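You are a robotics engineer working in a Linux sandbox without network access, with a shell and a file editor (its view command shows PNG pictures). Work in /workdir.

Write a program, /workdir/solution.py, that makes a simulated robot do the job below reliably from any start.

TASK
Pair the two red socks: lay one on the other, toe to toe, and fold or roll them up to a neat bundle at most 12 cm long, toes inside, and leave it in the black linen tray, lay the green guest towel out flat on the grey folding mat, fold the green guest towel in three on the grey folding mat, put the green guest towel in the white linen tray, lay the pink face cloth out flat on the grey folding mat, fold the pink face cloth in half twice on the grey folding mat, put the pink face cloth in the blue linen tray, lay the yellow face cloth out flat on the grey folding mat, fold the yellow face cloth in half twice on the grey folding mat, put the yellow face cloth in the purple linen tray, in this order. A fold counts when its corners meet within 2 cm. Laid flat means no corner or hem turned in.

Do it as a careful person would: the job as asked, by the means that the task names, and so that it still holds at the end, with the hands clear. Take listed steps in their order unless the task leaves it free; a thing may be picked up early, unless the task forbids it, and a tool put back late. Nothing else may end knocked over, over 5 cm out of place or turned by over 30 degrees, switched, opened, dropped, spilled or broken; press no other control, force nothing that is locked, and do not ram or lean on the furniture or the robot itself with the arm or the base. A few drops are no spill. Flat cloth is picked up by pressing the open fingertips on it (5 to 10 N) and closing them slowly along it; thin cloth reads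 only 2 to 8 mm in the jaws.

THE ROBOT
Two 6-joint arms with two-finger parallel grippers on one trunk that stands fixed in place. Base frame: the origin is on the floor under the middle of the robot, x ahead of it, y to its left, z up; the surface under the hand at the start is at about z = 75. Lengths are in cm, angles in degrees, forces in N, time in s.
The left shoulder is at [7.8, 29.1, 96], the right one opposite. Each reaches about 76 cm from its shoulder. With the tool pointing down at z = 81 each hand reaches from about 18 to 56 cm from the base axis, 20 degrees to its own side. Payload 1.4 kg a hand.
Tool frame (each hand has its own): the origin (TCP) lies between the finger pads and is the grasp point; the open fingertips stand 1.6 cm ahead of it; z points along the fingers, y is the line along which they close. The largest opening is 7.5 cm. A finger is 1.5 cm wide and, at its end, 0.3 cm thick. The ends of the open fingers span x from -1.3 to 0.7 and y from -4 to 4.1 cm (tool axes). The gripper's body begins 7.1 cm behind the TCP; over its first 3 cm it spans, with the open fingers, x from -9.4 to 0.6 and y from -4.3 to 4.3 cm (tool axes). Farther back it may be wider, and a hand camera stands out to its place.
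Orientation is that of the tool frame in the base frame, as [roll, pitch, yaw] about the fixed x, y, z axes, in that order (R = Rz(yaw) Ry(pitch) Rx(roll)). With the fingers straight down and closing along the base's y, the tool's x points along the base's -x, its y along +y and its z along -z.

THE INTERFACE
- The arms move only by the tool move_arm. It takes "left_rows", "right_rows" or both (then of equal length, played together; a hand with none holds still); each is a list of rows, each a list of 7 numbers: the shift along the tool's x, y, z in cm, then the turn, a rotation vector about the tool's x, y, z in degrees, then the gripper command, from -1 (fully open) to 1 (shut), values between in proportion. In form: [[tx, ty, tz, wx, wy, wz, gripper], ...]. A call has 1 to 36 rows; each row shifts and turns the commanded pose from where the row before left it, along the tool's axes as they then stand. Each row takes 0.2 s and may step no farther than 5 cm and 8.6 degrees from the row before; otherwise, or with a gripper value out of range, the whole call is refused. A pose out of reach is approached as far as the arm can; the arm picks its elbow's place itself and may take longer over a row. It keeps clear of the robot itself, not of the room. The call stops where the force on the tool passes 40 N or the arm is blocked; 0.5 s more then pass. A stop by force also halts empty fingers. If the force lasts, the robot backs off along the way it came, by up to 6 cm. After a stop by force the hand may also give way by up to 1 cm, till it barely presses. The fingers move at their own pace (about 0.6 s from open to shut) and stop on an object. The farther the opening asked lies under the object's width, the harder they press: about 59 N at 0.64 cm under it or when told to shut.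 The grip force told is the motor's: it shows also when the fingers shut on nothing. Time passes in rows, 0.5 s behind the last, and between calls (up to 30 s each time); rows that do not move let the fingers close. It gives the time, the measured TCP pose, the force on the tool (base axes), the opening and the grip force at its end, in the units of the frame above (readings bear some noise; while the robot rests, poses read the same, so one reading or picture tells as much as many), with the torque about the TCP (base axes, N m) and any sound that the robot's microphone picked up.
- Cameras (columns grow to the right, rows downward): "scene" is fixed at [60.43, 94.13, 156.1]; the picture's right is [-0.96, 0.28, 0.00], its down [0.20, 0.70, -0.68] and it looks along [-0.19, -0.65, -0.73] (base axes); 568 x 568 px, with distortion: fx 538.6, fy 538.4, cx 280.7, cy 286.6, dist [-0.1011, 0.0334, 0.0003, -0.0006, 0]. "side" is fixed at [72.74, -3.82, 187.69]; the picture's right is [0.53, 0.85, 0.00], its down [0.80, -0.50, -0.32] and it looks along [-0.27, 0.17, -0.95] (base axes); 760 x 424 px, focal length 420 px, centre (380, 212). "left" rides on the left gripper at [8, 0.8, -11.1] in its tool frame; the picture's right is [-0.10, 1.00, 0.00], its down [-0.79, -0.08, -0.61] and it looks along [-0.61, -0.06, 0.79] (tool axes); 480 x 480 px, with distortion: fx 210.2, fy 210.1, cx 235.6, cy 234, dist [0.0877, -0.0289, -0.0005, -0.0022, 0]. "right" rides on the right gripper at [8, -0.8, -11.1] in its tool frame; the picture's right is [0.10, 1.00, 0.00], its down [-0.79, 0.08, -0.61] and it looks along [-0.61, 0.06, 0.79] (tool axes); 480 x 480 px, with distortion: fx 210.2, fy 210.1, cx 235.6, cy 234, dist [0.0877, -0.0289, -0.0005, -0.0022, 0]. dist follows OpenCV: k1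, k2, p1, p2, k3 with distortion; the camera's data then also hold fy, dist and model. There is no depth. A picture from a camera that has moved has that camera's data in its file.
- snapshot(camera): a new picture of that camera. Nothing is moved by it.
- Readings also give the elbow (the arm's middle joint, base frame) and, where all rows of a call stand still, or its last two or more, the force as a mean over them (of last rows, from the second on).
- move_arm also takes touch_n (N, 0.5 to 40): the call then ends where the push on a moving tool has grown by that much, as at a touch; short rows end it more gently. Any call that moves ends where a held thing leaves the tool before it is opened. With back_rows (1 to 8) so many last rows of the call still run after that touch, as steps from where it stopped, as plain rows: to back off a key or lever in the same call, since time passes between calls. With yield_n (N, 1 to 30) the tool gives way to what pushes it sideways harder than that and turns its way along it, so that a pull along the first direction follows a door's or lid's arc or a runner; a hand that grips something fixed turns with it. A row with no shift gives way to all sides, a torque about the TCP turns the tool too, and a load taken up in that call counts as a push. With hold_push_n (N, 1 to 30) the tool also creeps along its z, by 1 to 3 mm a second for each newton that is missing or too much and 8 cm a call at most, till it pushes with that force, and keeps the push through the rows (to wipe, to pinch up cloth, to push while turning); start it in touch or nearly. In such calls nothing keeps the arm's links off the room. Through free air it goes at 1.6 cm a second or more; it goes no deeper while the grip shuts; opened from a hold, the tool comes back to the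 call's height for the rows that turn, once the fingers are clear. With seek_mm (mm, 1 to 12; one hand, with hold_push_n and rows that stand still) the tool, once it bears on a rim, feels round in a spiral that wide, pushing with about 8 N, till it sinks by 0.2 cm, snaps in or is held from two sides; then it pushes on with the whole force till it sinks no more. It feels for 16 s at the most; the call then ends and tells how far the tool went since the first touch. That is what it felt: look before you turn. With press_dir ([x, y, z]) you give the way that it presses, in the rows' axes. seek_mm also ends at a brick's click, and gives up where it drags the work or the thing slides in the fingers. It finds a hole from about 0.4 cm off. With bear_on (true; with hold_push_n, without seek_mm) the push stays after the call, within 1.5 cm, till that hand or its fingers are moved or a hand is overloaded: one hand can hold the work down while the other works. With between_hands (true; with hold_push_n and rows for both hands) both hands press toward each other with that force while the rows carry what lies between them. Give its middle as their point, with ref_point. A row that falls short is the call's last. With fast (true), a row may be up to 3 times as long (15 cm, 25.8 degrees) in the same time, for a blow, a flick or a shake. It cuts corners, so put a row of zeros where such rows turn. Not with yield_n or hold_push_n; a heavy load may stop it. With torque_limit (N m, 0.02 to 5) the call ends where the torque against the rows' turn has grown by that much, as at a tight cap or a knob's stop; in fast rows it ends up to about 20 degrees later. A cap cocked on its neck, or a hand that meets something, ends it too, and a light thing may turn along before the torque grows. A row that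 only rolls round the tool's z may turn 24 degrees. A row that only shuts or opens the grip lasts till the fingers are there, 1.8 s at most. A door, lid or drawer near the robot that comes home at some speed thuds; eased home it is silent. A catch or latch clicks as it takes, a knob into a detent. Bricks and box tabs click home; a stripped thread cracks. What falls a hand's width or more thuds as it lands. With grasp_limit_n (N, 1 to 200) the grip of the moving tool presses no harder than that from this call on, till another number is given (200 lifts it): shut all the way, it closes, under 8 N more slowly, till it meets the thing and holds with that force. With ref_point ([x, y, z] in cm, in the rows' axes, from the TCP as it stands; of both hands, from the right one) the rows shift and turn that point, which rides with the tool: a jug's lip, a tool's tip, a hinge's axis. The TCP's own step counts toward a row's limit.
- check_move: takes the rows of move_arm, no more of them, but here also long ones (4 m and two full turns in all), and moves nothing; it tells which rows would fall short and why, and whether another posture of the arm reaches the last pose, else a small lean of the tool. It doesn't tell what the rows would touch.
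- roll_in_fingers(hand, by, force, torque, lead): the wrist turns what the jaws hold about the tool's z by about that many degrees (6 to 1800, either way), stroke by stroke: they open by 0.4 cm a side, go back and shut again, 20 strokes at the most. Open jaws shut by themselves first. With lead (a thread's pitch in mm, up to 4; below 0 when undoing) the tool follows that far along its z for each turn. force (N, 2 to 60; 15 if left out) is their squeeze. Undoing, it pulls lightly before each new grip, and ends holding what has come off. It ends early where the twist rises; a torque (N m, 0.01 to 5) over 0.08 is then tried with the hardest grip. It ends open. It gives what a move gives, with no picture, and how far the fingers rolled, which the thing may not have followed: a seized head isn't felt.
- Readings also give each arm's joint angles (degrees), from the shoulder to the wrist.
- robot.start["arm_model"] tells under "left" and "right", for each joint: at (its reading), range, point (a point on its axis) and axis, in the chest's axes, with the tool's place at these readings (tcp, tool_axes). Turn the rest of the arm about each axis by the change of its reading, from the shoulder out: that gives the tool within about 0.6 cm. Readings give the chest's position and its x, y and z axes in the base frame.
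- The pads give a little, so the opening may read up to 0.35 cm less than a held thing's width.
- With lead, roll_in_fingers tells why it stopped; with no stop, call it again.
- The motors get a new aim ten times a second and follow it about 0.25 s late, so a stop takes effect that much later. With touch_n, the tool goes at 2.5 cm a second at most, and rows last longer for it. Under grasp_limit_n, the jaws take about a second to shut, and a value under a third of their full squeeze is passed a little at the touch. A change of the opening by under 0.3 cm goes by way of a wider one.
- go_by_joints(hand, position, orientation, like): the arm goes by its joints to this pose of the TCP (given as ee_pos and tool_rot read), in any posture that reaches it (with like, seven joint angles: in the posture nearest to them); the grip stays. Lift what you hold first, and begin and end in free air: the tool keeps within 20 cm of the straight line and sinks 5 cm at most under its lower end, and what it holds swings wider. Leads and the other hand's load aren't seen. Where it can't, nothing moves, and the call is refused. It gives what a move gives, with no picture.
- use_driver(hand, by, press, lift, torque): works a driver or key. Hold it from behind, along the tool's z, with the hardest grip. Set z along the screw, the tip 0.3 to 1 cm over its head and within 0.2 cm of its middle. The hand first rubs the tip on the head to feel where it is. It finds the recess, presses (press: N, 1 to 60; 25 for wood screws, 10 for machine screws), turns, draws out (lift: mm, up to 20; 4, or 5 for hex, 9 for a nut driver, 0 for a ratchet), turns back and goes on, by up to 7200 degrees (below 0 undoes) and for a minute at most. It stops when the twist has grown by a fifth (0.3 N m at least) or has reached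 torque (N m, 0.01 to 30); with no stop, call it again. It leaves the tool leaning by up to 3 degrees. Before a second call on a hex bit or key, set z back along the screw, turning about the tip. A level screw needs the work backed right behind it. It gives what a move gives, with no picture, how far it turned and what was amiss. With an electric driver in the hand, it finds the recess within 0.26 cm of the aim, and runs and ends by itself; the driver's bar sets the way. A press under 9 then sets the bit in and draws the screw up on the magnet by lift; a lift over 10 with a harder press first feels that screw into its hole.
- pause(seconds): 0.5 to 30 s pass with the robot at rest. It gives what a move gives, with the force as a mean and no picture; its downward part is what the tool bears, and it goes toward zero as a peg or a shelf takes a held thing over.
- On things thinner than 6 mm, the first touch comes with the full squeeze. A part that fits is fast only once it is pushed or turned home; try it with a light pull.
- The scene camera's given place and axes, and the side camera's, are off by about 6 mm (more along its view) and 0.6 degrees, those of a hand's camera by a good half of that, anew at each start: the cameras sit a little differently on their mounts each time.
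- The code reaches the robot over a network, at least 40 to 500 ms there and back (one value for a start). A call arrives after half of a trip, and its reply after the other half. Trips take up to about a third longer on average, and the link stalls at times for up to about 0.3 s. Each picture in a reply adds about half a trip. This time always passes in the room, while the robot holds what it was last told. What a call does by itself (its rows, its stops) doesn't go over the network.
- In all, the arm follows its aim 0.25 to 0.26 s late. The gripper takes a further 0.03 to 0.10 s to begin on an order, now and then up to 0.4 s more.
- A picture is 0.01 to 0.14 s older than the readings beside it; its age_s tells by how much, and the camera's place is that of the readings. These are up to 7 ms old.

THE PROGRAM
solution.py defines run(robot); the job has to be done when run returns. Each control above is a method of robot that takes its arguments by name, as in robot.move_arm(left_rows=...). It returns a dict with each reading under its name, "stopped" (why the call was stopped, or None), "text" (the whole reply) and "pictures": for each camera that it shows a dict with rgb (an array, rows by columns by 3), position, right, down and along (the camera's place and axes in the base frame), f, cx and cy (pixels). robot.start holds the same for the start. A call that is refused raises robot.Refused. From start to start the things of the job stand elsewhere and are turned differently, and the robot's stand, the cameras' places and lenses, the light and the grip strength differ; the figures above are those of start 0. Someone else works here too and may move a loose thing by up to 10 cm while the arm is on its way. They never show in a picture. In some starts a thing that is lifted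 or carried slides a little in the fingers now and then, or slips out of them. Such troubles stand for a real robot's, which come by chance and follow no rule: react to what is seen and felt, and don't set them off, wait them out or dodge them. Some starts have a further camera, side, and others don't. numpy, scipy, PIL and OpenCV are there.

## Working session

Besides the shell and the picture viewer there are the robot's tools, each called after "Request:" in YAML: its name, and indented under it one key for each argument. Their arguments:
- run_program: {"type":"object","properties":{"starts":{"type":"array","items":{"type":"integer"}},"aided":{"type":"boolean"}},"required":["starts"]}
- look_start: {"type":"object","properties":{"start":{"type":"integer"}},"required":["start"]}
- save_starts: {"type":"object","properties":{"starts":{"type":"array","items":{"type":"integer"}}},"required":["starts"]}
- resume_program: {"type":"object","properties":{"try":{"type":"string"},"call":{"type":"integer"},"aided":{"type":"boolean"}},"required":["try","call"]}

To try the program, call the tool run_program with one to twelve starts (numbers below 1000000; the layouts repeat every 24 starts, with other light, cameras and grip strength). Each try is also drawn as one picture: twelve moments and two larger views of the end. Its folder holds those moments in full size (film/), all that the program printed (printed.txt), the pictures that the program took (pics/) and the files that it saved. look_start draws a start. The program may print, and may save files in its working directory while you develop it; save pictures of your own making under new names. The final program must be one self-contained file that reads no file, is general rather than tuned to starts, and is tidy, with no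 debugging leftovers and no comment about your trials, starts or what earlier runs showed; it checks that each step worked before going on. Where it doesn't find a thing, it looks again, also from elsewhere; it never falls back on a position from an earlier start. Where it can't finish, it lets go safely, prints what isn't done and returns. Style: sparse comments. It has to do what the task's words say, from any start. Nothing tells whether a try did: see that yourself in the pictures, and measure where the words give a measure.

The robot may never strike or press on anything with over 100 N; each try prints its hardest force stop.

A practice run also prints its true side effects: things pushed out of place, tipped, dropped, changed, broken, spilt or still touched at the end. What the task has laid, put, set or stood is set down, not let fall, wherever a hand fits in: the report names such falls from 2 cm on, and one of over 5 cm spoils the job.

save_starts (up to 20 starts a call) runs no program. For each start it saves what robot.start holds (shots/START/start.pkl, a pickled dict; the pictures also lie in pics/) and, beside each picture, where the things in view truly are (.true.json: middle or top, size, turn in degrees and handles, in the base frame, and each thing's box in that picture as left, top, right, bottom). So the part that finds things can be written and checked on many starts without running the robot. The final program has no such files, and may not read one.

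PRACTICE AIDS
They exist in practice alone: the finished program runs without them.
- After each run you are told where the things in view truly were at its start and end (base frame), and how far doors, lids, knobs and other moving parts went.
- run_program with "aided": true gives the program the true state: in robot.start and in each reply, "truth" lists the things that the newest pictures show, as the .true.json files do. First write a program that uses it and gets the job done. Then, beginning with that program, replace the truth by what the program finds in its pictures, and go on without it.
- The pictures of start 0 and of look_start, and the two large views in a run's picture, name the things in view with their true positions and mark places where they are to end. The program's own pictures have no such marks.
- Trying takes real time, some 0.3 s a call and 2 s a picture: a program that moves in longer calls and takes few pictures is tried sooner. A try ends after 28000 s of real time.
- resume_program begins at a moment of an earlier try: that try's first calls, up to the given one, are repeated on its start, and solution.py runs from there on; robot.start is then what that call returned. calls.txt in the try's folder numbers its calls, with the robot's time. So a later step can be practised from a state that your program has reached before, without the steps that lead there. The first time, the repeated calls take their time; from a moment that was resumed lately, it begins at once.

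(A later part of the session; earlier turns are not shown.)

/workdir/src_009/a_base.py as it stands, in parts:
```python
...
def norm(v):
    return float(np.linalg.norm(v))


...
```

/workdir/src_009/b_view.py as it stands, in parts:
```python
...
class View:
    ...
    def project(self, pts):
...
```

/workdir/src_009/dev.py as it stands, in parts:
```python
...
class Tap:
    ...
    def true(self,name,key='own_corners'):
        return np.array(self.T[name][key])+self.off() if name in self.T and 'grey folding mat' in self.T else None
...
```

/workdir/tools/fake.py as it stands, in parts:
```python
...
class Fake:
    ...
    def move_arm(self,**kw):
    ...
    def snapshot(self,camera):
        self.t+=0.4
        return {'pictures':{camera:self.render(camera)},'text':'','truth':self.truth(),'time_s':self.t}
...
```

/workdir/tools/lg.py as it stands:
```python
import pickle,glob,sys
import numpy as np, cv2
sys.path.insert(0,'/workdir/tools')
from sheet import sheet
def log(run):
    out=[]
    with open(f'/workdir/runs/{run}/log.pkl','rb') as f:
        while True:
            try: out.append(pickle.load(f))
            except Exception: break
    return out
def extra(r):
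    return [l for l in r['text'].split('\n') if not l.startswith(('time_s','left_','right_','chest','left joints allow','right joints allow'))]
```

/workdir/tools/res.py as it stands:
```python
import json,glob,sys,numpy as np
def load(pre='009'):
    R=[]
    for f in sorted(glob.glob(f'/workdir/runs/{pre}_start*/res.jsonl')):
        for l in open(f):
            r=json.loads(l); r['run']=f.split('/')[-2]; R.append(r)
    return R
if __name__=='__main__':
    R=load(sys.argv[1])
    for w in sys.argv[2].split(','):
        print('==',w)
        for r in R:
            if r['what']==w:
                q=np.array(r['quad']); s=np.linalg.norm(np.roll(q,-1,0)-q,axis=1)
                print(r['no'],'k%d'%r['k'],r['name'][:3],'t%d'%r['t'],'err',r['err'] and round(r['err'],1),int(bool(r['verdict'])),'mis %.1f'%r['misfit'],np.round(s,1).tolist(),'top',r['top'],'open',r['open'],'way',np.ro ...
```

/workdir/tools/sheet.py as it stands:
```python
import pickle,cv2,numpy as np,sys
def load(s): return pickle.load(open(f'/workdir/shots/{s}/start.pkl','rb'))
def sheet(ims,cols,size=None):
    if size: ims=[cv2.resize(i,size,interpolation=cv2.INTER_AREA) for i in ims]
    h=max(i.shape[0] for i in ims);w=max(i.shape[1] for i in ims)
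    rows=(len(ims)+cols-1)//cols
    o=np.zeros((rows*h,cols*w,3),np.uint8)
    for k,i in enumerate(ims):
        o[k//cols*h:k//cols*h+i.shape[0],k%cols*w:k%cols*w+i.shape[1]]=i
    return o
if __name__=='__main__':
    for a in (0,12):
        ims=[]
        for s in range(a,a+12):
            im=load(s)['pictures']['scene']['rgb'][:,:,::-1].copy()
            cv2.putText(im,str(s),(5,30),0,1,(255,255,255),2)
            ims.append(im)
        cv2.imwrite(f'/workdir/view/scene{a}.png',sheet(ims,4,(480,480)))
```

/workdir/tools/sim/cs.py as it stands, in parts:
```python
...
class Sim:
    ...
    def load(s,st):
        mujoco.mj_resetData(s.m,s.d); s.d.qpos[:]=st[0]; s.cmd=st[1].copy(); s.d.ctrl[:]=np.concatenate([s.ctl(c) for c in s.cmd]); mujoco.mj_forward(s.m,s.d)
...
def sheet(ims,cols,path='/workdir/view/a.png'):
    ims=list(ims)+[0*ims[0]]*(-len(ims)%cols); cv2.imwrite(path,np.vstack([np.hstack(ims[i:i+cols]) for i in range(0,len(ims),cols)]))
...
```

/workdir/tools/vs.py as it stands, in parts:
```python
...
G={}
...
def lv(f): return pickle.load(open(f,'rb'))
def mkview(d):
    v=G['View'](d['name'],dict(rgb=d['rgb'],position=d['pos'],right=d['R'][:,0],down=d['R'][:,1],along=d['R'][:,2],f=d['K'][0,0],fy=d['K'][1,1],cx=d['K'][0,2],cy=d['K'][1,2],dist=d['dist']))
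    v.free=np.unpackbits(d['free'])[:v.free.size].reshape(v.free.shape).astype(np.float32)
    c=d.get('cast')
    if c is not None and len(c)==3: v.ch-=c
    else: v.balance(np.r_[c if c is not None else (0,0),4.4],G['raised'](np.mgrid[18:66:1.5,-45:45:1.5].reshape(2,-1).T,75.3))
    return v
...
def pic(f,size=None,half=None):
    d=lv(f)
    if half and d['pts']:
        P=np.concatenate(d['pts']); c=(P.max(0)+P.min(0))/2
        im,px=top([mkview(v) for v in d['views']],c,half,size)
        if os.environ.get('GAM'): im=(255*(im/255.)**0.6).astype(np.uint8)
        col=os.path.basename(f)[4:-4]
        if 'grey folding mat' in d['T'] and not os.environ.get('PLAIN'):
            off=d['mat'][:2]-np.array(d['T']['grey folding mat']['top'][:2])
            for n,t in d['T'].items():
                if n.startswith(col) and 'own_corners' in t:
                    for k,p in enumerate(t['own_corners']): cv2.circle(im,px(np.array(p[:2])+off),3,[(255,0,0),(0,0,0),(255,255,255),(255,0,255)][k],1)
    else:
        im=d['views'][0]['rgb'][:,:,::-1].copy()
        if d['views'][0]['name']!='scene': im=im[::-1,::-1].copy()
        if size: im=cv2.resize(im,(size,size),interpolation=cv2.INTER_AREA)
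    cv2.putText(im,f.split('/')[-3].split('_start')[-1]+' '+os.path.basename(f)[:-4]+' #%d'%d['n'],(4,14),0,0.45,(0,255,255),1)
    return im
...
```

View /workdir/view/a.png

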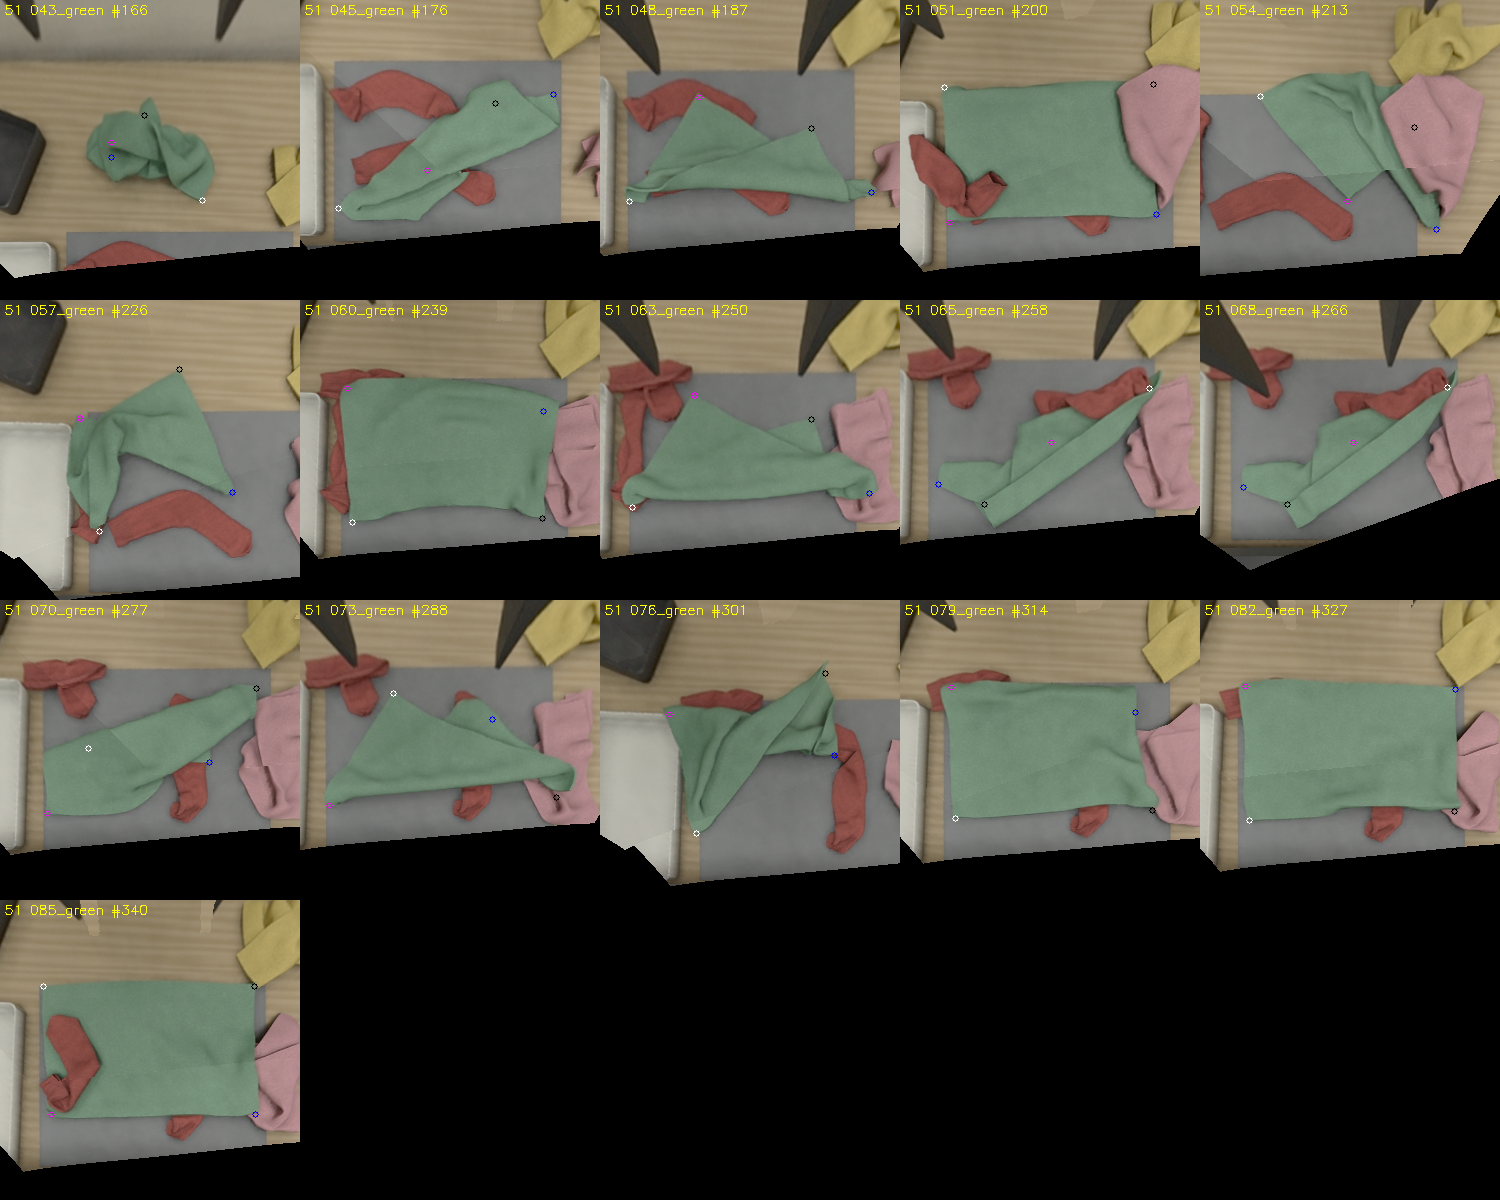

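```bash
cd /workdir; python3 - <<'E'
import json,numpy as np
for s in range(24):
    T=json.load(open(f'shots/{s}/pics/000_scene.true.json'))['things']; m=[t for t in T if 'mat' in t['name']][0]; c=np.array(m['top'][:2]); o=[]
    for n in('pink face','yellow','green'):
        t=[t for t in T if t['name'].startswith(n)]
        if not t: o.append(n+' -'); continue
        P=np.r_[np.array(t[0]['corners'])[:,:2],np.array(t[0]['own_corners'])[:,:2]]-c
        o.append('%s x %d..%d y %d..%d d %.1f'%(n[:4],P[:,0].min(),P[:,0].max(),P[:,1].min(),P[:,1].max(),(np.abs(P)-[17,21.5]).max(1).min()))
    print(s,c.round(0),m['yaw'],' | '.join(o))
E
export OMP_NUM_THREADS=1 OPENBLAS_NUM_THREADS=1; grep -A70 "JOB green" runs/009_start49/say.txt | grep "NOTE flat\|taut\|  !" | cut -c1-110 | head -12;  TOP=28 GAM=1 python3 tools/vs.py 6 250 '009_start57/v/0[0-5]*green'
```

```text
0 [34.  7.] 90.0 pink x -10..2 y -41..-24 d 3.2 | yell x 20..38 y -24..-3 d 3.7 | gree x 20..37 y 0..22 d 3.6
1 [34.  2.] 90.0 pink x -2..10 y -40..-25 d 3.9 | yell x 19..34 y -37..-15 d 2.9 | gree x 18..34 y -4..19 d 1.4
2 [ 34. -18.] 90.0 pink x 0..13 y -42..-23 d 2.3 | yell x 19..33 y -34..-13 d 2.3 | gree x 20..35 y -6..17 d 3.2
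3 [ 34. -18.] 90.0 pink x -9..4 y -43..-24 d 2.6 | yell x 17..33 y -37..-16 d 0.5 | gree x 22..38 y -6..17 d 5.6
4 [34. -8.] 90.0 pink x -1..11 y -43..-23 d 1.9 | yell x 18..32 y -32..-11 d 1.1 | gree x 13..35 y -2..18 d -3.1
5 [34. 17.] 90.0 pink x -1..10 y -42..-23 d 1.7 | yell x 18..32 y -35..-13 d 1.7 | gree x 14..36 y 0..22 d -2.2
6 [34.  2.] 90.0 pink x -2..11 y -44..-25 d 3.7 | yell x 22..36 y -30..-8 d 5.6 | gree x 18..37 y -3..17 d 1.2
7 [34. -8.] 90.0 pink x -4..11 y -41..-24 d 2.6 | yell x 23..38 y -36..-15 d 8.3 | gree x 13..34 y -5..17 d -4.0
8 [34. -8.] 90.0 pink x -8..7 y -40..-23 d 2.0 | yell x 18..32 y -34..-12 d 1.1 | gree x 21..40 y -2..19 d 4.1
9 [34. -8.] 90.0 pink x -1..11 y -43..-23 d 1.8 | yell x 21..37 y -29..-7 d 7.9 | gree x 14..35 y -3..18 d -2.3
10 [34.  2.] 90.0 pink x -8..4 y -45..-25 d 3.5 | yell x 19..35 y -32..-10 d 7.4 | gree x 18..38 y -1..18 d 1.6
11 [34.  7.] 90.0 pink x -4..9 y -44..-25 d 4.0 | yell x 23..38 y -29..-8 d 6.9 | gree x 20..36 y -2..21 d 3.9
12 [34. 12.] 90.0 pink x -7..8 y -40..-23 d 2.3 | yell x 19..33 y -35..-13 d 2.7 | gree x 14..37 y -4..19 d -2.8
13 [34.  2.] 90.0 pink x -5..7 y -43..-24 d 3.0 | yell x 21..36 y -30..-9 d 7.6 | gree x 16..33 y -4..18 d -0.1
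14 [34.  2.] 90.0 pink x -4..6 y -42..-23 d 1.6 | yell x 20..36 y -37..-15 d 5.8 | gree x 16..37 y -7..16 d -0.7
15 [34. 12.] 90.0 pink x -6..5 y -42..-25 d 3.8 | yell x 20..33 y -32..-10 d 3.5 | gree x 15..37 y -4..16 d -1.6
16 [34. -8.] 90.0 pink x 0..14 y -40..-23 d 1.9 | yell x 16..35 y -33..-13 d 8.4 | gree x 19..38 y -1..19 d 2.2
17 [ 34. -28.] 90.0 pink x -6..6 y -43..-23 d 2.5 | yell x 20..36 y -30..-9 d 7.8 | gree x 20..35 y -6..17 d 3.2
18 [34.  2.] 90.0 pink x -5..6 y -41..-23 d 1.7 | yell x 20..34 y -35..-14 d 3.8 | gree x 20..36 y -2..21 d 3.6
19 [34. 17.] 90.0 pink x -9..1 y -42..-23 d 1.9 | yell x 18..32 y -33..-12 d 1.7 | gree x 20..41 y -3..18 d 3.6
20 [34. 12.] 90.0 pink x -4..10 y -40..-23 d 1.7 | yell x 20..38 y -28..-7 d 6.8 | gree x 21..36 y 0..22 d 4.7
21 [ 34. -18.] 90.0 pink x -10..2 y -44..-24 d 3.2 | yell x 21..35 y -36..-16 d 4.9 | gree x 20..35 y -6..17 d 3.2
22 [34.  7.] 90.0 pink x -2..14 y -38..-24 d 3.3 | yell x 19..36 y -35..-13 d 8.2 | gree x 23..43 y -4..18 d 6.4
23 [34.  2.] 90.0 pink x -9..4 y -38..-23 d 2.3 | yell x 17..35 y -35..-13 d 6.1 | gree x 17..37 y -6..18 d 0.3
14
```

View /workdir/view/a.png

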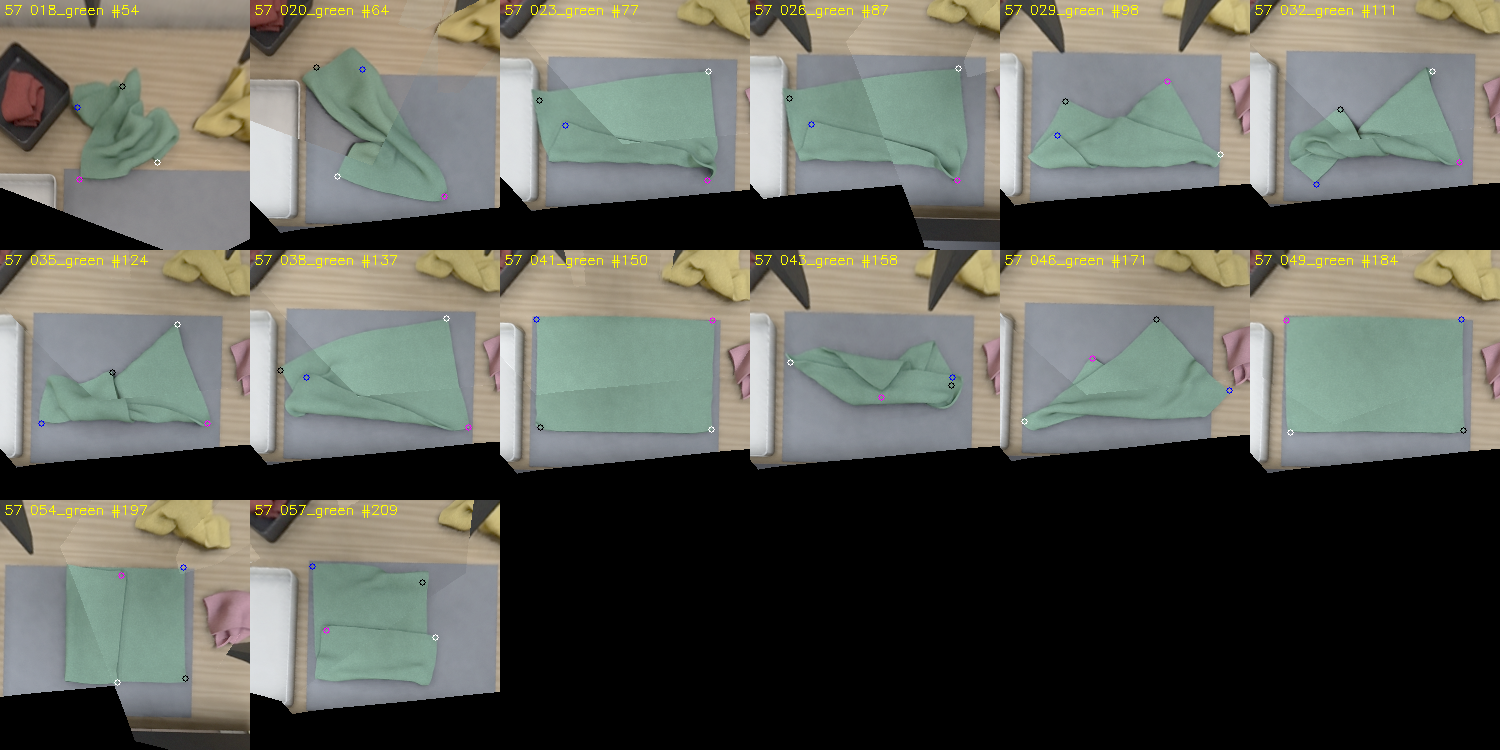

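```bash
cd /workdir; grep -A8 "#150 " runs/009_start57/say.txt | cut -c1-200 | head -14; python3 - <<'E'
import sys; sys.path.insert(0,'/workdir/tools')
from res import *
R=load('009')
for i,r in enumerate(R):
    if r['what']=='flat' and r['open'] and r['open']>0.9:
        q=np.array(r['quad']); C=np.array(r['C']); s=np.linalg.norm(np.roll(q,-1,0)-q,axis=1); size=(39.3,25.2) if r['name'][0]=='g' else (24.5,24.5)
        off=max(min(np.abs(np.roll(s,k)-np.tile(size,2)).max() for k in(0,1)),abs(np.linalg.norm(q[0]-q[2])-np.linalg.norm(q[1]-q[3]))/2)
        d=np.linalg.norm(C[:,None,:2]-q,axis=-1).min(1); ts=np.linalg.norm(np.roll(C,-1,0)-C,axis=1)
        print(r['no'],r['k'],r['name'][0],'ACC' if r['misfit']<0.85 and off<1.5 else '   ','open',r['open'],'top',r['top'],'mis %.2f off %.2f'%(r['misfit'],off),'cornerd %.1f'%d.max(),'z',round(C[:,2].max()-75.3,1),'sides',ts.round(1))
E
```

```text
[#150 279/1250] NOTE flat None [39.0,25.5,39.5,25.7] misfit 1.02 off 0.55 err None 1.0 77.3 [[51.4,11.6,75.6],[27.0,10.6,77.3],[26.6,-27.9,76.0],[51.2,-28.1,75.6]]
[#150 279/1250]    cand [(0.98,0.2),(0.93,0.6),(0.89,0.6),(0.95,1.1)]
[#150 279/1250] hold right [28.3,-25.5] 243.01 0.0
[#152 282/1254] close right [-0.1,0.1] 0.0 yaw/lean -26.99 2.0
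[#153 284/1256] down [27.3,-27.0,75.6] [-0.9,0.0,0.6]
[#154 295/1290] shut [27.7,-26.2,75.5] [1.1,0.4,7.8] 0.32 24.7
[#158 306/1334] NOTE flat None [10.9,37.5,14.2,40.5] misfit 7.14 off 14.29 err None 0.35 80.1 [[37.3,-25.1,76.0],[35.4,-25.0,80.1],[40.6,11.2,77.8],[32.7,-9.3,78.9]]
[#158 306/1334]    cand [(0.42,2.3),(0.68,9.1),(0.99,1.7)]
[#158 306/1334] hold left [40.8,9.4] 67.61 57.39 right [42.7,-19.7] 355.46 79.54
[#160 309/1339] close left [-0.1,-0.9] 0.019999999552965164 yaw/lean -22.39 2.0
[#161 309/1340] close right [-0.6,-0.1] 0.03999999910593033 yaw/lean -94.54 2.0
49 50 p     open 0.95 top 78.7 mis 3.16 off 3.32 cornerd 4.0 z 2.1 sides [21.7 24.1 23.7 23.2]
50 20 y ACC open 1.0 top 76.4 mis 0.58 off 1.00 cornerd 0.4 z 1.0 sides [24.4 23.8 23.6 24.7]
50 41 y ACC open 0.99 top 76.1 mis 0.63 off 0.81 cornerd 0.9 z 0.7 sides [24.1 24.7 24.5 23.9]
50 67 y ACC open 1.0 top 76.3 mis 0.57 off 1.13 cornerd 0.6 z 1.0 sides [23.8 24.9 24.2 23.8]
50 89 g     open 0.99 top 76.6 mis 0.87 off 0.81 cornerd 0.9 z 0.9 sides [23.8 39.6 25.3 38.5]
50 92 g     open 1.0 top 76.5 mis 1.10 off 0.80 cornerd 1.3 z 0.8 sides [24.4 38.9 24.5 39.4]
50 95 g     open 1.0 top 77.1 mis 0.88 off 0.74 cornerd 0.9 z 1.8 sides [24.4 39.7 24.7 38.1]
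50 106 g     open 0.99 top 77.7 mis 2.10 off 0.87 cornerd 3.8 z 1.2 sides [25.4 37.5 22.  38.5]
50 109 g ACC open 0.99 top 76.5 mis 0.59 off 0.41 cornerd 0.7 z 1.2 sides [24.7 39.6 25.4 38.9]
50 126 g     open 0.93 top 77.5 mis 7.20 off 1.22 cornerd 13.7 z 0.8 sides [25.2 37.  19.1 30.3]
50 129 g     open 0.99 top 77.0 mis 0.92 off 0.30 cornerd 1.0 z 1.7 sides [23.8 38.7 24.9 39.7]
50 132 g     open 0.97 top 76.8 mis 0.97 off 0.92 cornerd 1.6 z 1.5 sides [23.8 39.1 24.8 37.9]
50 135 g ACC open 1.0 top 76.6 mis 0.76 off 0.27 cornerd 1.0 z 1.3 sides [25.1 39.6 25.2 37.8]
51 51 g     open 0.98 top 77.1 mis 6.52 off 1.65 cornerd 1.2 z 1.2 sides [24.3 39.1 25.3 38.7]
51 82 g     open 0.93 top 78.4 mis 1.09 off 3.55 cornerd 1.6 z 1.4 sides [22.8 38.3 25.1 39.3]
51 85 g     open 0.96 top 78.8 mis 7.02 off 0.63 cornerd 1.0 z 1.8 sides [23.9 39.4 24.1 38.1]
52 25 p ACC open 1.0 top 76.8 mis 0.62 off 0.48 cornerd 1.0 z 1.5 sides [23.9 24.7 23.9 24.3]
52 55 p ACC open 0.99 top 77.2 mis 0.65 off 0.54 cornerd 1.0 z 1.9 sides [24.1 23.8 23.5 23.8]
52 58 p     open 0.98 top 76.9 mis 0.92 off 1.04 cornerd 0.7 z 1.3 sides [23.6 23.1 24.3 23.9]
52 61 p ACC open 1.0 top 76.5 mis 0.65 off 0.66 cornerd 0.9 z 1.2 sides [24.3 24.5 24.  23.6]
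52 83 y ACC open 1.0 top 76.1 mis 0.52 off 0.99 cornerd 0.7 z 0.4 sides [24.7 24.2 24.3 24.1]
52 109 y     open 0.92 top 77.8 mis 1.35 off 2.69 cornerd 2.4 z 0.8 sides [23.9 20.2 24.2 24.5]
52 112 y ACC open 0.99 top 77.0 mis 0.75 off 0.70 cornerd 0.9 z 1.7 sides [23.6 24.5 24.  23.5]
52 133 y ACC open 0.99 top 77.1 mis 0.68 off 1.15 cornerd 0.6 z 1.8 sides [23.8 24.7 24.2 23.6]
52 159 y ACC open 1.0 top 77.0 mis 0.54 off 0.65 cornerd 0.4 z 1.7 sides [23.4 24.3 24.4 24. ]
53 21 y ACC open 1.0 top 77.0 mis 0.54 off 0.38 cornerd 0.7 z 1.7 sides [23.8 24.3 24.6 23.9]
53 38 y ACC open 1.0 top 76.7 mis 0.64 off 1.00 cornerd 0.7 z 1.4 sides [24.8 23.7 23.3 23.9]
53 60 g     open 0.91 top 78.5 mis 0.87 off 4.35 cornerd 2.6 z 1.0 sides [25.  36.8 23.6 35.4]
53 63 g     open 0.93 top 78.1 mis 2.58 off 2.29 cornerd 2.8 z 1.6 sides [25.  35.3 24.7 36.1]
53 66 g     open 0.97 top 77.1 mis 1.89 off 1.29 cornerd 1.9 z 1.5 sides [24.9 37.1 25.1 39.4]
53 69 g     open 1.0 top 77.0 mis 0.95 off 0.55 cornerd 1.1 z 1.7 sides [24.5 39.4 24.9 38.5]
53 72 g ACC open 1.0 top 77.0 mis 0.69 off 0.29 cornerd 1.0 z 1.7 sides [24.3 38.6 25.4 39.6]
53 100 p     open 0.99 top 76.8 mis 1.11 off 1.31 cornerd 1.7 z 0.9 sides [24.2 24.1 22.6 23.9]
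53 103 p ACC open 0.99 top 76.3 mis 0.60 off 0.67 cornerd 0.9 z 1.0 sides [23.9 24.4 24.3 23.4]
53 121 p ACC open 1.0 top 76.6 mis 0.68 off 0.46 cornerd 1.0 z 1.3 sides [23.8 24.  24.5 24.4]
53 139 p ACC open 1.0 top 76.5 mis 0.73 off 0.41 cornerd 0.7 z 0.7 sides [24.6 23.8 23.8 24.6]
53 157 p ACC open 1.0 top 76.6 mis 0.52 off 0.67 cornerd 0.7 z 1.3 sides [24.8 24.2 23.3 24.5]
57 41 g     open 1.0 top 77.3 mis 1.02 off 0.55 cornerd 1.1 z 2.0 sides [24.5 38.5 24.6 39.7]
57 49 g     open 1.0 top 76.6 mis 0.85 off 0.64 cornerd 1.0 z 1.3 sides [25.  38.9 25.2 39.4]
57 74 g     open 0.94 top 78.1 mis 1.44 off 3.64 cornerd 1.9 z 0.6 sides [24.7 34.9 25.3 39.6]
57 77 g ACC open 1.0 top 77.1 mis 0.61 off 0.44 cornerd 1.0 z 1.8 sides [25.3 39.6 24.8 38.7]
57 104 p     open 0.92 top 77.8 mis 1.47 off 1.99 cornerd 2.2 z 1.1 sides [24.6 22.5 22.2 24.8]
57 107 p ACC open 1.0 top 76.8 mis 0.64 off 0.54 cornerd 1.1 z 1.5 sides [23.9 24.2 24.7 24.2]
57 131 p ACC open 1.0 top 76.9 mis 0.63 off 0.36 cornerd 0.9 z 1.6 sides [24.  24.6 24.3 23.5]
57 151 p ACC open 1.0 top 76.5 mis 0.49 off 0.43 cornerd 1.0 z 1.2 sides [23.6 24.4 24.8 24.3]
58 34 p ACC open 0.99 top 78.2 mis 0.72 off 1.08 cornerd 1.4 z 2.1 sides [24.4 24.3 23.4 24.2]
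58 55 p     open 0.91 top 78.7 mis 1.70 off 2.35 cornerd 7.1 z 2.2 sides [22.5 16.5 23.1 24. ]
58 58 p     open 0.95 top 78.1 mis 1.24 off 1.84 cornerd 1.2 z 2.6 sides [23.7 23.3 22.7 23.2]
58 61 p     open 0.97 top 77.7 mis 1.04 off 1.15 cornerd 0.9 z 2.3 sides [23.6 23.9 24.  23.6]
58 64 p     open 0.94 top 78.1 mis 1.17 off 1.71 cornerd 1.1 z 2.3 sides [22.8 22.9 23.6 24.3]
58 67 p     open 0.98 top 77.8 mis 2.25 off 1.46 cornerd 2.2 z 1.9 sides [24.5 23.5 23.7 23.6]
58 72 p     open 0.94 top 78.0 mis 1.55 off 2.65 cornerd 2.6 z 2.7 sides [22.6 24.3 23.6 21.4]
58 75 p     open 0.98 top 77.5 mis 0.86 off 0.97 cornerd 1.3 z 1.7 sides [24.  24.3 24.2 23.5]
59 27 y     open 0.97 top 78.0 mis 1.45 off 0.68 cornerd 2.8 z 2.4 sides [22.1 24.  23.  21.5]
59 30 y     open 0.98 top 77.8 mis 1.14 off 1.47 cornerd 0.9 z 2.5 sides [24.4 23.5 23.1 23.4]
59 33 y     open 0.99 top 78.5 mis 0.92 off 0.88 cornerd 1.4 z 3.2 sides [24.2 23.2 24.1 23.7]
59 36 y     open 0.93 top 78.4 mis 5.41 off 3.42 cornerd 2.0 z 3.1 sides [24.3 24.3 21.  22.9]
59 39 y     open 0.93 top 78.5 mis 3.84 off 3.76 cornerd 0.8 z 3.2 sides [24.2 24.  21.2 22.9]
59 42 y ACC open 0.95 top 77.8 mis 0.52 off 1.48 cornerd 0.8 z 1.3 sides [22.8 24.3 24.3 24.2]
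59 59 y ACC open 0.97 top 77.2 mis 0.59 off 1.25 cornerd 1.1 z 0.9 sides [24.1 23.6 23.7 24.3]
59 75 y ACC open 0.98 top 77.8 mis 0.65 off 0.88 cornerd 0.7 z 2.2 sides [24.5 23.7 23.6 24.2]
59 97 g     open 0.92 top 78.2 mis 2.57 off 1.94 cornerd 3.3 z 2.0 sides [24.7 36.2 22.5 38.8]
59 100 g     open 0.99 top 78.2 mis 1.26 off 1.37 cornerd 1.5 z 1.0 sides [24.7 39.5 25.2 38.5]
59 103 g     open 0.96 top 78.3 mis 1.27 off 1.34 cornerd 1.4 z 1.6 sides [24.7 37.8 24.6 39.5]
59 106 g     open 0.98 top 78.1 mis 1.58 off 1.59 cornerd 1.8 z 1.0 sides [25.  39.4 25.2 38.1]
59 109 g     open 0.99 top 78.2 mis 0.94 off 0.98 cornerd 0.9 z 1.8 sides [24.8 38.  24.8 39.6]
67 21 p ACC open 0.98 top 77.2 mis 0.81 off 0.74 cornerd 1.0 z 1.9 sides [23.9 24.2 24.2 22.9]
67 44 p     open 0.93 top 78.0 mis 2.45 off 2.27 cornerd 4.9 z 0.9 sides [22.6 20.5 21.3 24.2]
67 47 p ACC open 1.0 top 76.8 mis 0.80 off 0.83 cornerd 0.7 z 1.5 sides [23.4 24.5 24.4 23.7]
67 69 y ACC open 1.0 top 76.2 mis 0.53 off 0.52 cornerd 0.7 z 0.3 sides [24.5 24.1 24.7 24.3]
67 72 y ACC open 0.99 top 76.4 mis 0.67 off 0.95 cornerd 0.9 z 0.4 sides [24.2 23.7 23.9 24.6]
67 96 y ACC open 0.99 top 76.8 mis 0.63 off 0.86 cornerd 1.0 z 1.5 sides [24.3 24.5 23.7 23.3]
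67 120 y ACC open 1.0 top 76.7 mis 0.75 off 1.49 cornerd 1.0 z 1.0 sides [22.6 24.1 24.7 24.3]
67 144 g     open 0.94 top 78.6 mis 1.53 off 3.20 cornerd 3.6 z 0.9 sides [25.5 34.2 24.7 39.5]
67 147 g ACC open 1.0 top 77.0 mis 0.67 off 0.38 cornerd 1.3 z 1.7 sides [25.  39.1 24.6 38.1]
```

```bash
cd /workdir; export OMP_NUM_THREADS=1 OPENBLAS_NUM_THREADS=1; cat > /tmp/cz.py <<'E'
import sys; sys.path.insert(0,'/workdir/tools')
from vs import *
ims=[]
for no,k in ((53,21),(52,55),(57,41),(57,77),(67,21),(52,133),(50,95),(53,100),(67,69),(50,106),(53,66),(67,147)):
    f=glob.glob(f'/workdir/runs/009_start{no}/v/%03d_*'%k)[0]; d=lv(f); col=os.path.basename(f)[4:-4]
    t=[t for n,t in d['T'].items() if n.startswith(col)][0]; C=np.array(t['own_corners']); c=C[C[:,2].argmax()]; c[:2]+=d['mat'][:2]-np.array(d['T']['grey folding mat']['top'][:2])
    best=max([mkview(v) for v in d['views']],key=lambda v:G['sample'](v.free,v.project(c[None]))[0]/np.linalg.norm(v.pos-c))
    u=best.project(c[None])[0]; im=cv2.getRectSubPix(best.rgb,(80,80),tuple(map(float,u)))[::-1,::-1,::-1]; im=cv2.resize((255*(im/255.)**0.6).astype(np.uint8),(320,320),interpolation=cv2.INTER_CUBIC)
    cv2.putText(im,f'{no} {k} z{c[2]-75.3:.1f}',(4,14),0,0.5,(0,255,255),1); ims.append(im)
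cv2.imwrite('/workdir/view/a.png',sheet(ims,4))
E
python3 /tmp/cz.py
```

```text
(no output)
```

View /workdir/view/a.png

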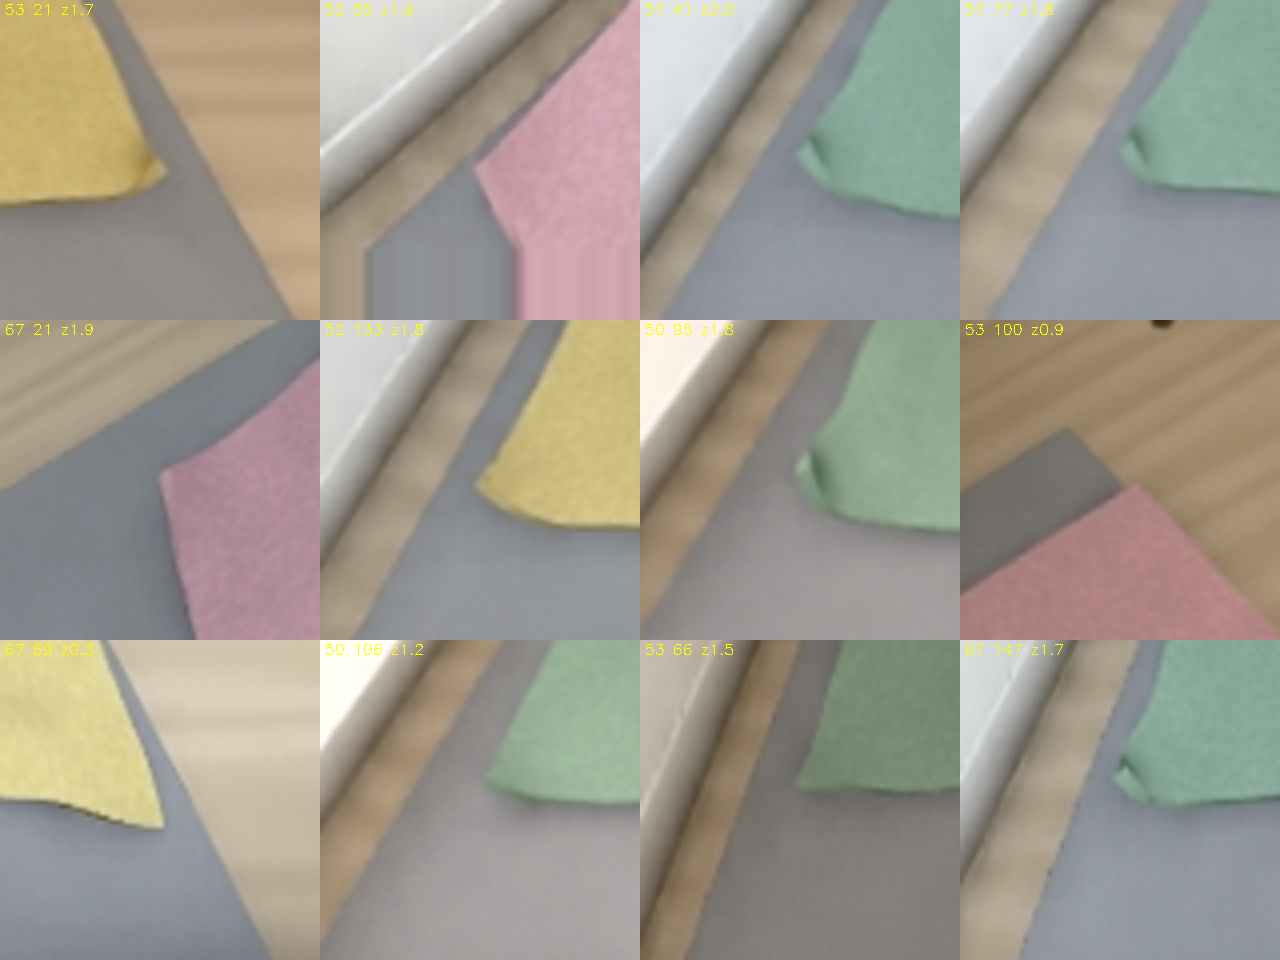

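```bash
cd /workdir; sed -n 1,40p runs/009_start48/say.txt | cut -c1-200; python3 - <<'E'
import sys; sys.path.insert(0,'/workdir/tools')
from lg import *
L=log('009_start48')
for i in range(18,32):
    name,kw,r,t=L[i]
    if name=='move_arm': print(i+1,{k:len(v) for k,v in kw.items() if 'rows' in k},r['right_ee_pos'],r['right_tool_rot'],r['right_joint angles'],r['right_contact_force'],r['right_finger_gap'])
E
```

```text
[#0 0/1] trays black [72.0,38.1] [0.5,-2.0] white [33.0,38.1] [-0.3,-0.6] blue [26.0,57.1] [-0.3,-0.0] purple [44.0,56.6] [-0.3,0.2]
[#0 0/1] JOB socks
[#4 5/10] SOCKS look 183.88 28.72 [19.5,18.8,17.0,16.9,18.6]
[#4 5/11] stack 0.91 [47.3,8.9] [30.0,2.7]
[#6 9/16] close left [0.0,0.1] 0.0 yaw/lean 14.42 4.0
[#7 9/17] close right [-0.1,0.3] 0.0 yaw/lean -36.93 4.0
[#8 11/21] down [43.4,23.7,75.5] [0.7,0.1,0.5] [38.3,-2.7,75.6] [0.4,-0.7,0.3]
[#9 18/93] shut [43.5,23.2,75.4] [1.2,-0.2,7.8] 0.21 59.2 [38.6,-2.0,75.5] [0.9,-0.5,7.5] 0.29 11.0
[#13 26/149] SOCKS look 194.12 29.12 [1.6,1.7,0.9,1.5,0.6]
[#15 28/154] close left [-0.3,0.0] 0.009999999776482582 yaw/lean -25.09 15.21
[#16 30/159] down [19.9,-8.7,76.1] [0.3,1.2,5.5]
[#17 32/214] shut [19.8,-8.2,76.1] [1.8,-0.5,6.9] 0.24 59.0
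[#18 36/352] over [0.3,-0.9,-0.0] [-0.8,-0.1,0.8] 0.22
[#22 39/429] SOCKS fold 178.12 27.54 [22.8,1.2,1.3,1.6,4.6]
[#24 42/482] close right [-0.3,0.0] 0.009999999776482582 yaw/lean -20.04 21.8
[#25 44/504] down [19.0,-8.2,75.9] [0.7,-0.8,0.5]
[#26 46/563] shut [19.3,-7.3,75.7] [2.0,0.6,5.2] 0.21 59.0
[#27 49/665]    ! stopped in row 12 (right hand): the arm was blocked; the commanded pose is now the measured one
[#27 49/665] over [-10.3,-16.4,11.0] [0.3,2.0,1.1] 0.21
[#29 50/695]    ! right hand out of reach: row 2 (row 2: joint 4 at its end (1 is at the shoulder); short by 1.1 cm and 8.0 degrees)
[#30 51/709]    ! right hand out of reach: row 1 (row 1: joint 4 at its end (1 is at the shoulder); short by 3.5 cm and 9.0 degrees)
[#31 52/724]    ! right hand out of reach: row 1 (row 1: joint 4 at its end (1 is at the shoulder); short by 5.0 cm and 8.0 degrees)
[#32 53/742]    ! right hand out of reach: row 1 (row 1: joint 4 at its end (1 is at the shoulder); short by 1.9 cm and 10.0 degrees)
[#33 54/755]    ! right hand out of reach: row 1 (row 1: joint 4 at its end (1 is at the shoulder); short by 4.8 cm and 24.0 degrees)
[#34 55/769]    ! right hand out of reach: row 1 (row 1: joint 4 at its end (1 is at the shoulder); short by 8.1 cm and 25.0 degrees)
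[#35 56/782]    ! right hand out of reach: row 1 (row 1: joint 4 at its end (1 is at the shoulder); short by 10.6 cm and 25.0 degrees)
[#36 56/791]    ! right hand out of reach: row 1 (row 1: joint 4 at its end (1 is at the shoulder); short by 12.0 cm and 25.0 degrees)
[#37 57/802]    ! right hand out of reach: row 1 (row 1: joint 4 at its end (1 is at the shoulder); short by 12.6 cm and 25.0 degrees)
[#38 58/812]    ! right hand out of reach: row 1 (row 1: joint 4 at its end (1 is at the shoulder); short by 12.7 cm and 25.0 degrees)
[#40 59/827]    ! right hand out of reach: row 1 (row 1: joint 4 at its end (1 is at the shoulder); short by 4.6 cm and 6.0 degrees)
[#41 60/838]    ! right hand out of reach: row 1 (row 1: joint 4 at its end (1 is at the shoulder); short by 10.9 cm and 14.0 degrees)
[#42 60/849]    ! right hand out of reach: row 1 (row 1: joint 4 at its end (1 is at the shoulder); short by 14.3 cm and 22.0 degrees)
[#43 61/864]    ! right hand out of reach: row 1 (row 1: joint 4 at its end (1 is at the shoulder); short by 14.6 cm and 25.0 degrees)
[#44 62/878]    ! right hand out of reach: row 1 (row 1: joint 4 at its end (1 is at the shoulder); short by 14.3 cm and 25.0 degrees)
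[#45 64/900]    ! stopped in row 2 (right hand): the force on the tool passed its limit at 40 N (the readings are from after the stop); the commanded pose is now the measured one
[#47 65/946]    ! stopped in row 5 (left hand): the force on the tool passed its limit at 40 N (the readings are from after the stop); the commanded pose is now the measured one
[#48 65/949] SOCKS fold 151.8 26.29 [23.2,3.5,1.0,1.5,6.4]
[#49 67/993]    ! stopped in row 7 (right hand): the force on the tool passed its limit at 40 N (the readings are from after the stop); the commanded pose is now the measured one
[#50 68/1018]    ! stopped in row 3 (left hand): the force on the tool passed its limit at 40 N (the readings are from after the stop); the commanded pose is now the measured one
[#53 70/1055] SOCKS fold 157.28 28.11 [24.2,3.5,1.0,1.6,6.3]
20 {'left_rows': 4} [18.08, -48.09, 96.88] [-179.3, -1.0, 123.1] [-55.9, -1.3, 0.0, 108.6, 73.7, 90.7, 0.9] [-0.3, -0.1, -0.4] 7.49
21 {'left_rows': 6} [18.08, -48.1, 96.88] [-179.3, -1.0, 123.1] [-55.9, -1.3, 0.0, 108.6, 73.7, 90.7, 0.9] [-0.4, 0.8, 0.2] 7.49
23 {'left_rows': 11, 'right_rows': 11} [19.58, -9.15, 80.6] [175.4, -20.7, 159.8] [35.7, 21.7, 0.0, 129.8, 36.5, 70.3, 55.4] [-0.8, 0.1, 0.0] 7.49
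25 {'right_rows': 4} [19.44, -8.81, 77.26] [175.8, -20.9, 159.7] [36.4, 28.4, 0.0, 130.6, 29.3, 70.2, 56.1] [0.7, -0.8, 0.5] 4.16
26 {'right_rows': 6} [19.67, -7.96, 77.1] [173.2, -21.4, 160.0] [36.6, 28.8, 0.0, 131.0, 26.4, 68.4, 56.7] [1.9, 1.2, 3.5] 0.21
27 {'right_rows': 14} [18.15, -4.42, 89.14] [-151.2, -18.6, 175.8] [56.8, 41.6, 0.0, 80.7, 91.5, 89.4, 56.0] [0.3, 2.0, 1.1] 0.21
29 {'right_rows': 4} [18.37, -4.1, 88.68] [-152.4, -17.5, 175.7] [56.8, 41.3, 0.0, 81.3, 89.7, 89.4, 56.6] [0.8, 0.8, 0.4] 3.22
30 {'right_rows': 2} [18.39, -4.07, 88.65] [-152.5, -17.5, 175.7] [56.8, 41.3, 0.0, 81.3, 89.6, 89.4, 56.6] [0.0, 0.1, 0.3] 3.22
31 {'right_rows': 1} [18.39, -4.06, 88.65] [-152.5, -17.5, 175.7] [56.8, 41.3, 0.0, 81.3, 89.6, 89.4, 56.6] [-0.7, 0.5, 0.8] 3.22
32 {'right_rows': 7} [18.41, -4.03, 88.63] [-152.6, -17.4, 175.7] [56.8, 41.3, 0.0, 81.3, 89.5, 89.4, 56.6] [0.5, 0.4, 0.3] 7.46
```

```bash
cd /workdir; export OMP_NUM_THREADS=1 OPENBLAS_NUM_THREADS=1; python3 - <<'E'
import sys; sys.path.insert(0,'/workdir/tools')
from lg import *
from vs import G
from scipy.spatial.transform import Rotation
L=log('009_start48'); r=L[25][2]; kw=L[26][1]; print(L[26][2]['text'][-900:])
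p=np.array(r['right_ee_pos']); R=Rotation.from_euler('xyz',r['right_tool_rot'],degrees=True).as_matrix()
print(G['inverse']('right',p,R).round(0), r['right_joint angles'])
for row in kw['right_rows']:
    p=p+R@row[:3]; R=R@G['rot'](row[3:6]); q=G['inverse']('right',p,R); pts=G['forward']('right',q[None])[2]
    print(p.round(1),Rotation.from_matrix(R).as_euler('xyz',degrees=True).round(),q.round(),G['body_gap']('right',pts).round(1))
r=L[26][2]; p=np.array(r['right_ee_pos']); R=Rotation.from_euler('xyz',r['right_tool_rot'],degrees=True).as_matrix(); print(G['inverse']('right',p,R).round(0), r['right_joint angles'])
import pickle; print([ (j['range']) for j in pickle.load(open('/workdir/shots/0/start.pkl','rb'))['arm_model']['right']['joints']])
E
tail -20 runs/009_start48/printed.txt | cut -c1-200
```

```text
time_s: 49.2
left_ee_pos: [19.07, 47.69, 96.75]
left_tool_rot: [-178.4, -0.8, -128.6]
left_contact_force: [0.2, 0.1, 0.0]
left_wrist_torque: [0.02, -0.01, 0.01]
left_finger_gap: 7.5
left_gripper_force: 0.1
left_joint angles: [-54.2, -0.9, 0.0, 108.6, 73.3, 88.4, -2.8]
left_elbow: [6.75, 31.58, 122.04]
right_ee_pos: [18.15, -4.42, 89.14]
right_tool_rot: [-151.2, -18.6, 175.8]
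right_contact_force: [0.3, 2.0, 1.1]
right_wrist_torque: [0.0, 0.01, -0.02]
right_finger_gap: 0.21
right_gripper_force: 58.9
right_joint angles: [56.8, 41.6, 0.0, 80.7, 91.5, 89.4, 56.0]
right_elbow: [16.79, -13.72, 115.65]
right joints allow a turn about the tool's z of: [0.0, 0.0]
chest position: [0.01, 0.01, 96.0]
chest axes: [[1.0, 0.0002, 0.0], [-0.0002, 1.0, 0.0], [0.0, 0.0, 1.0]]
stops so far: 1
stopped in row 12 (right hand): the arm was blocked; the commanded pose is now the measured one
[ 37.  29. 131.  26.  68.  57.] [36.6, 28.8, 0.0, 131.0, 26.4, 68.4, 56.7]
[19.7 -7.5 78.3] [175. -16. 165.] [ 41.  26. 128.  31.  74.  55.] [0.8]
[19.8 -7.1 79.4] [177. -12. 171.] [ 45.  24. 125.  36.  79.  54.] [1.2]
[19.9 -6.5 80.7] [179.  -8. 176.] [ 48.  22. 122.  40.  84.  52.] [1.6]
[20.6 -5.3 82.8] [179.  -8. 178.] [ 49.  22. 116.  46.  83.  51.] [2.3]
[21.1 -4.  83.9] [179.  -4. 172.] [ 51.  20. 115.  46.  86.  59.] [2.6]
[21.7 -2.6 84.9] [179.   0. 166.] [ 53.  19. 114.  47.  90.  67.] [3.]
[22.7 -0.5 85.8] [179.   0. 168.] [ 54.  23. 106.  50.  90.  66.] [4.1]
[23.7  1.6 86.2] [179.   0. 170.] [54. 27. 98. 54. 90. 65.] [5.2]
[24.7  3.7 86.3] [179.   0. 172.] [55. 32. 90. 57. 90. 63.] [6.2]
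[25.7  5.8 85.9] [179.   0. 173.] [56. 37. 83. 59. 90. 62.] [7.3]
[26.6  7.7 85.1] [179.   0. 175.] [56. 43. 75. 61. 90. 61.] [8.3]
[27.4  9.5 83.8] [179.   0. 178.] [57. 49. 68. 62. 90. 59.] [7.5]
[28.  10.9 81.8] [ 179.    0. -180.] [57. 55. 61. 63. 90. 57.] [6.1]
[28.2 11.5 79.5] [ 179.    1. -177.] [57. 59. 60. 61. 90. 55.] [4.3]
[57. 42. 81. 92. 89. 56.] [56.8, 41.6, 0.0, 80.7, 91.5, 89.4, 56.0]Traceback (most recent call last):
  File "<stdin>", line 12, in <module>
KeyError: 'joints'
```

```bash
cd /workdir; head -22 runs/009_start48/calls.txt | cut -c1-120; grep -n "shut\|down\|over" runs/009_start65/say.txt | head -8 | cut -c1-160; cat > /workdir/src/x_res.py <<'E'
import time,numpy as np
from scipy.spatial.transform import Rotation
def run(robot):
    r=robot.start; h=min(('left','right'),key=lambda h:r[h+'_ee_pos'][2]); g=1-2*r[h+'_finger_gap']/7.5
    R=Rotation.from_euler('xyz',r[h+'_tool_rot'],degrees=True).as_matrix()
    def mv(tag,rows,**k):
        t=time.time(); s=robot.move_arm(**{h+'_rows':[[*map(float,R.T@np.array(d,float)),0,0,0,float(x)] for d,x in rows]},**k)
        T=[np.round(t['own_corners'][0],0).tolist() for t in s.get('truth',[]) if t['name']=='red sock']
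        print(tag,'t%.1f real%.0f'%(s['time_s'],time.time()-t),s[h+'_ee_pos'],s[h+'_contact_force'],s[h+'_finger_gap'],s[h+'_gripper_force'],(s['stopped'] or '')[:60],T)
    Z=(0,0,0)
    mv('pinch',[(Z,g)]*3+[(Z,(g+1)/2),(Z,1),(Z,1)],hold_push_n=PUSH,grasp_limit_n=SQ)
    mv('lift',[((0.5,1,2),1)]*5)
    robot.snapshot(camera=h)
    mv('on',[((1,2,-1.5),1)]*5)
    mv('open',[(Z,0.2),((0,0,1),0.2),((0,0,2),0.2),((0,0,2),0.2)])
    mv('wait',[((0,0,1),0.2)]*4)
    mv('wait',[((0,0,1),0.2)]*4)
    robot.snapshot(camera=h)
PUSH=7.0; SQ=10.0
E
cp src/x_res.py solution.py
```

```text
1 3.4 s move_arm
2 3.4 s snapshot
3 5.4 s move_arm
4 5.4 s snapshot
5 8.9 s move_arm
6 9.0 s snapshot
7 9.2 s snapshot
8 10.6 s move_arm
9 17.6 s move_arm
10 21.2 s move_arm
11 22.8 s move_arm
12 25.6 s move_arm
13 25.8 s snapshot
14 28.0 s move_arm
15 28.0 s snapshot
16 29.5 s move_arm
17 32.1 s move_arm
18 35.7 s move_arm
19 35.7 s snapshot
20 37.4 s move_arm
21 39.1 s move_arm
22 39.2 s snapshot
7:[#8 10/20] down [44.6,-12.3,75.7] [1.0,-2.0,4.9] [37.9,-39.0,75.5] [-0.7,-0.6,6.5]
8:[#9 13/43] shut [45.0,-12.9,75.6] [-2.3,0.9,6.1] 0.19 55.1 [38.1,-38.6,75.5] [-0.3,-0.1,6.3] 0.23 33.0
13:[#20 31/140] down [20.2,-39.6,75.9] [2.2,-1.1,11.5]
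14:[#21 33/205] shut [20.2,-39.2,75.9] [2.0,-0.7,7.0] 0.23 55.0
15:[#22 36/338] over [-0.2,-1.0,0.3] [0.3,-2.0,1.3] 0.22
18:[#29 44/464] down [22.0,-38.4,76.4] [-1.3,0.0,5.8]
19:[#30 55/789] shut [22.0,-38.4,76.3] [-0.6,0.3,5.0] 2.76 55.2
21:[#31 56/821] over [-6.3,-17.6,-0.1] [0.0,-2.9,-3.4] 3.39
```

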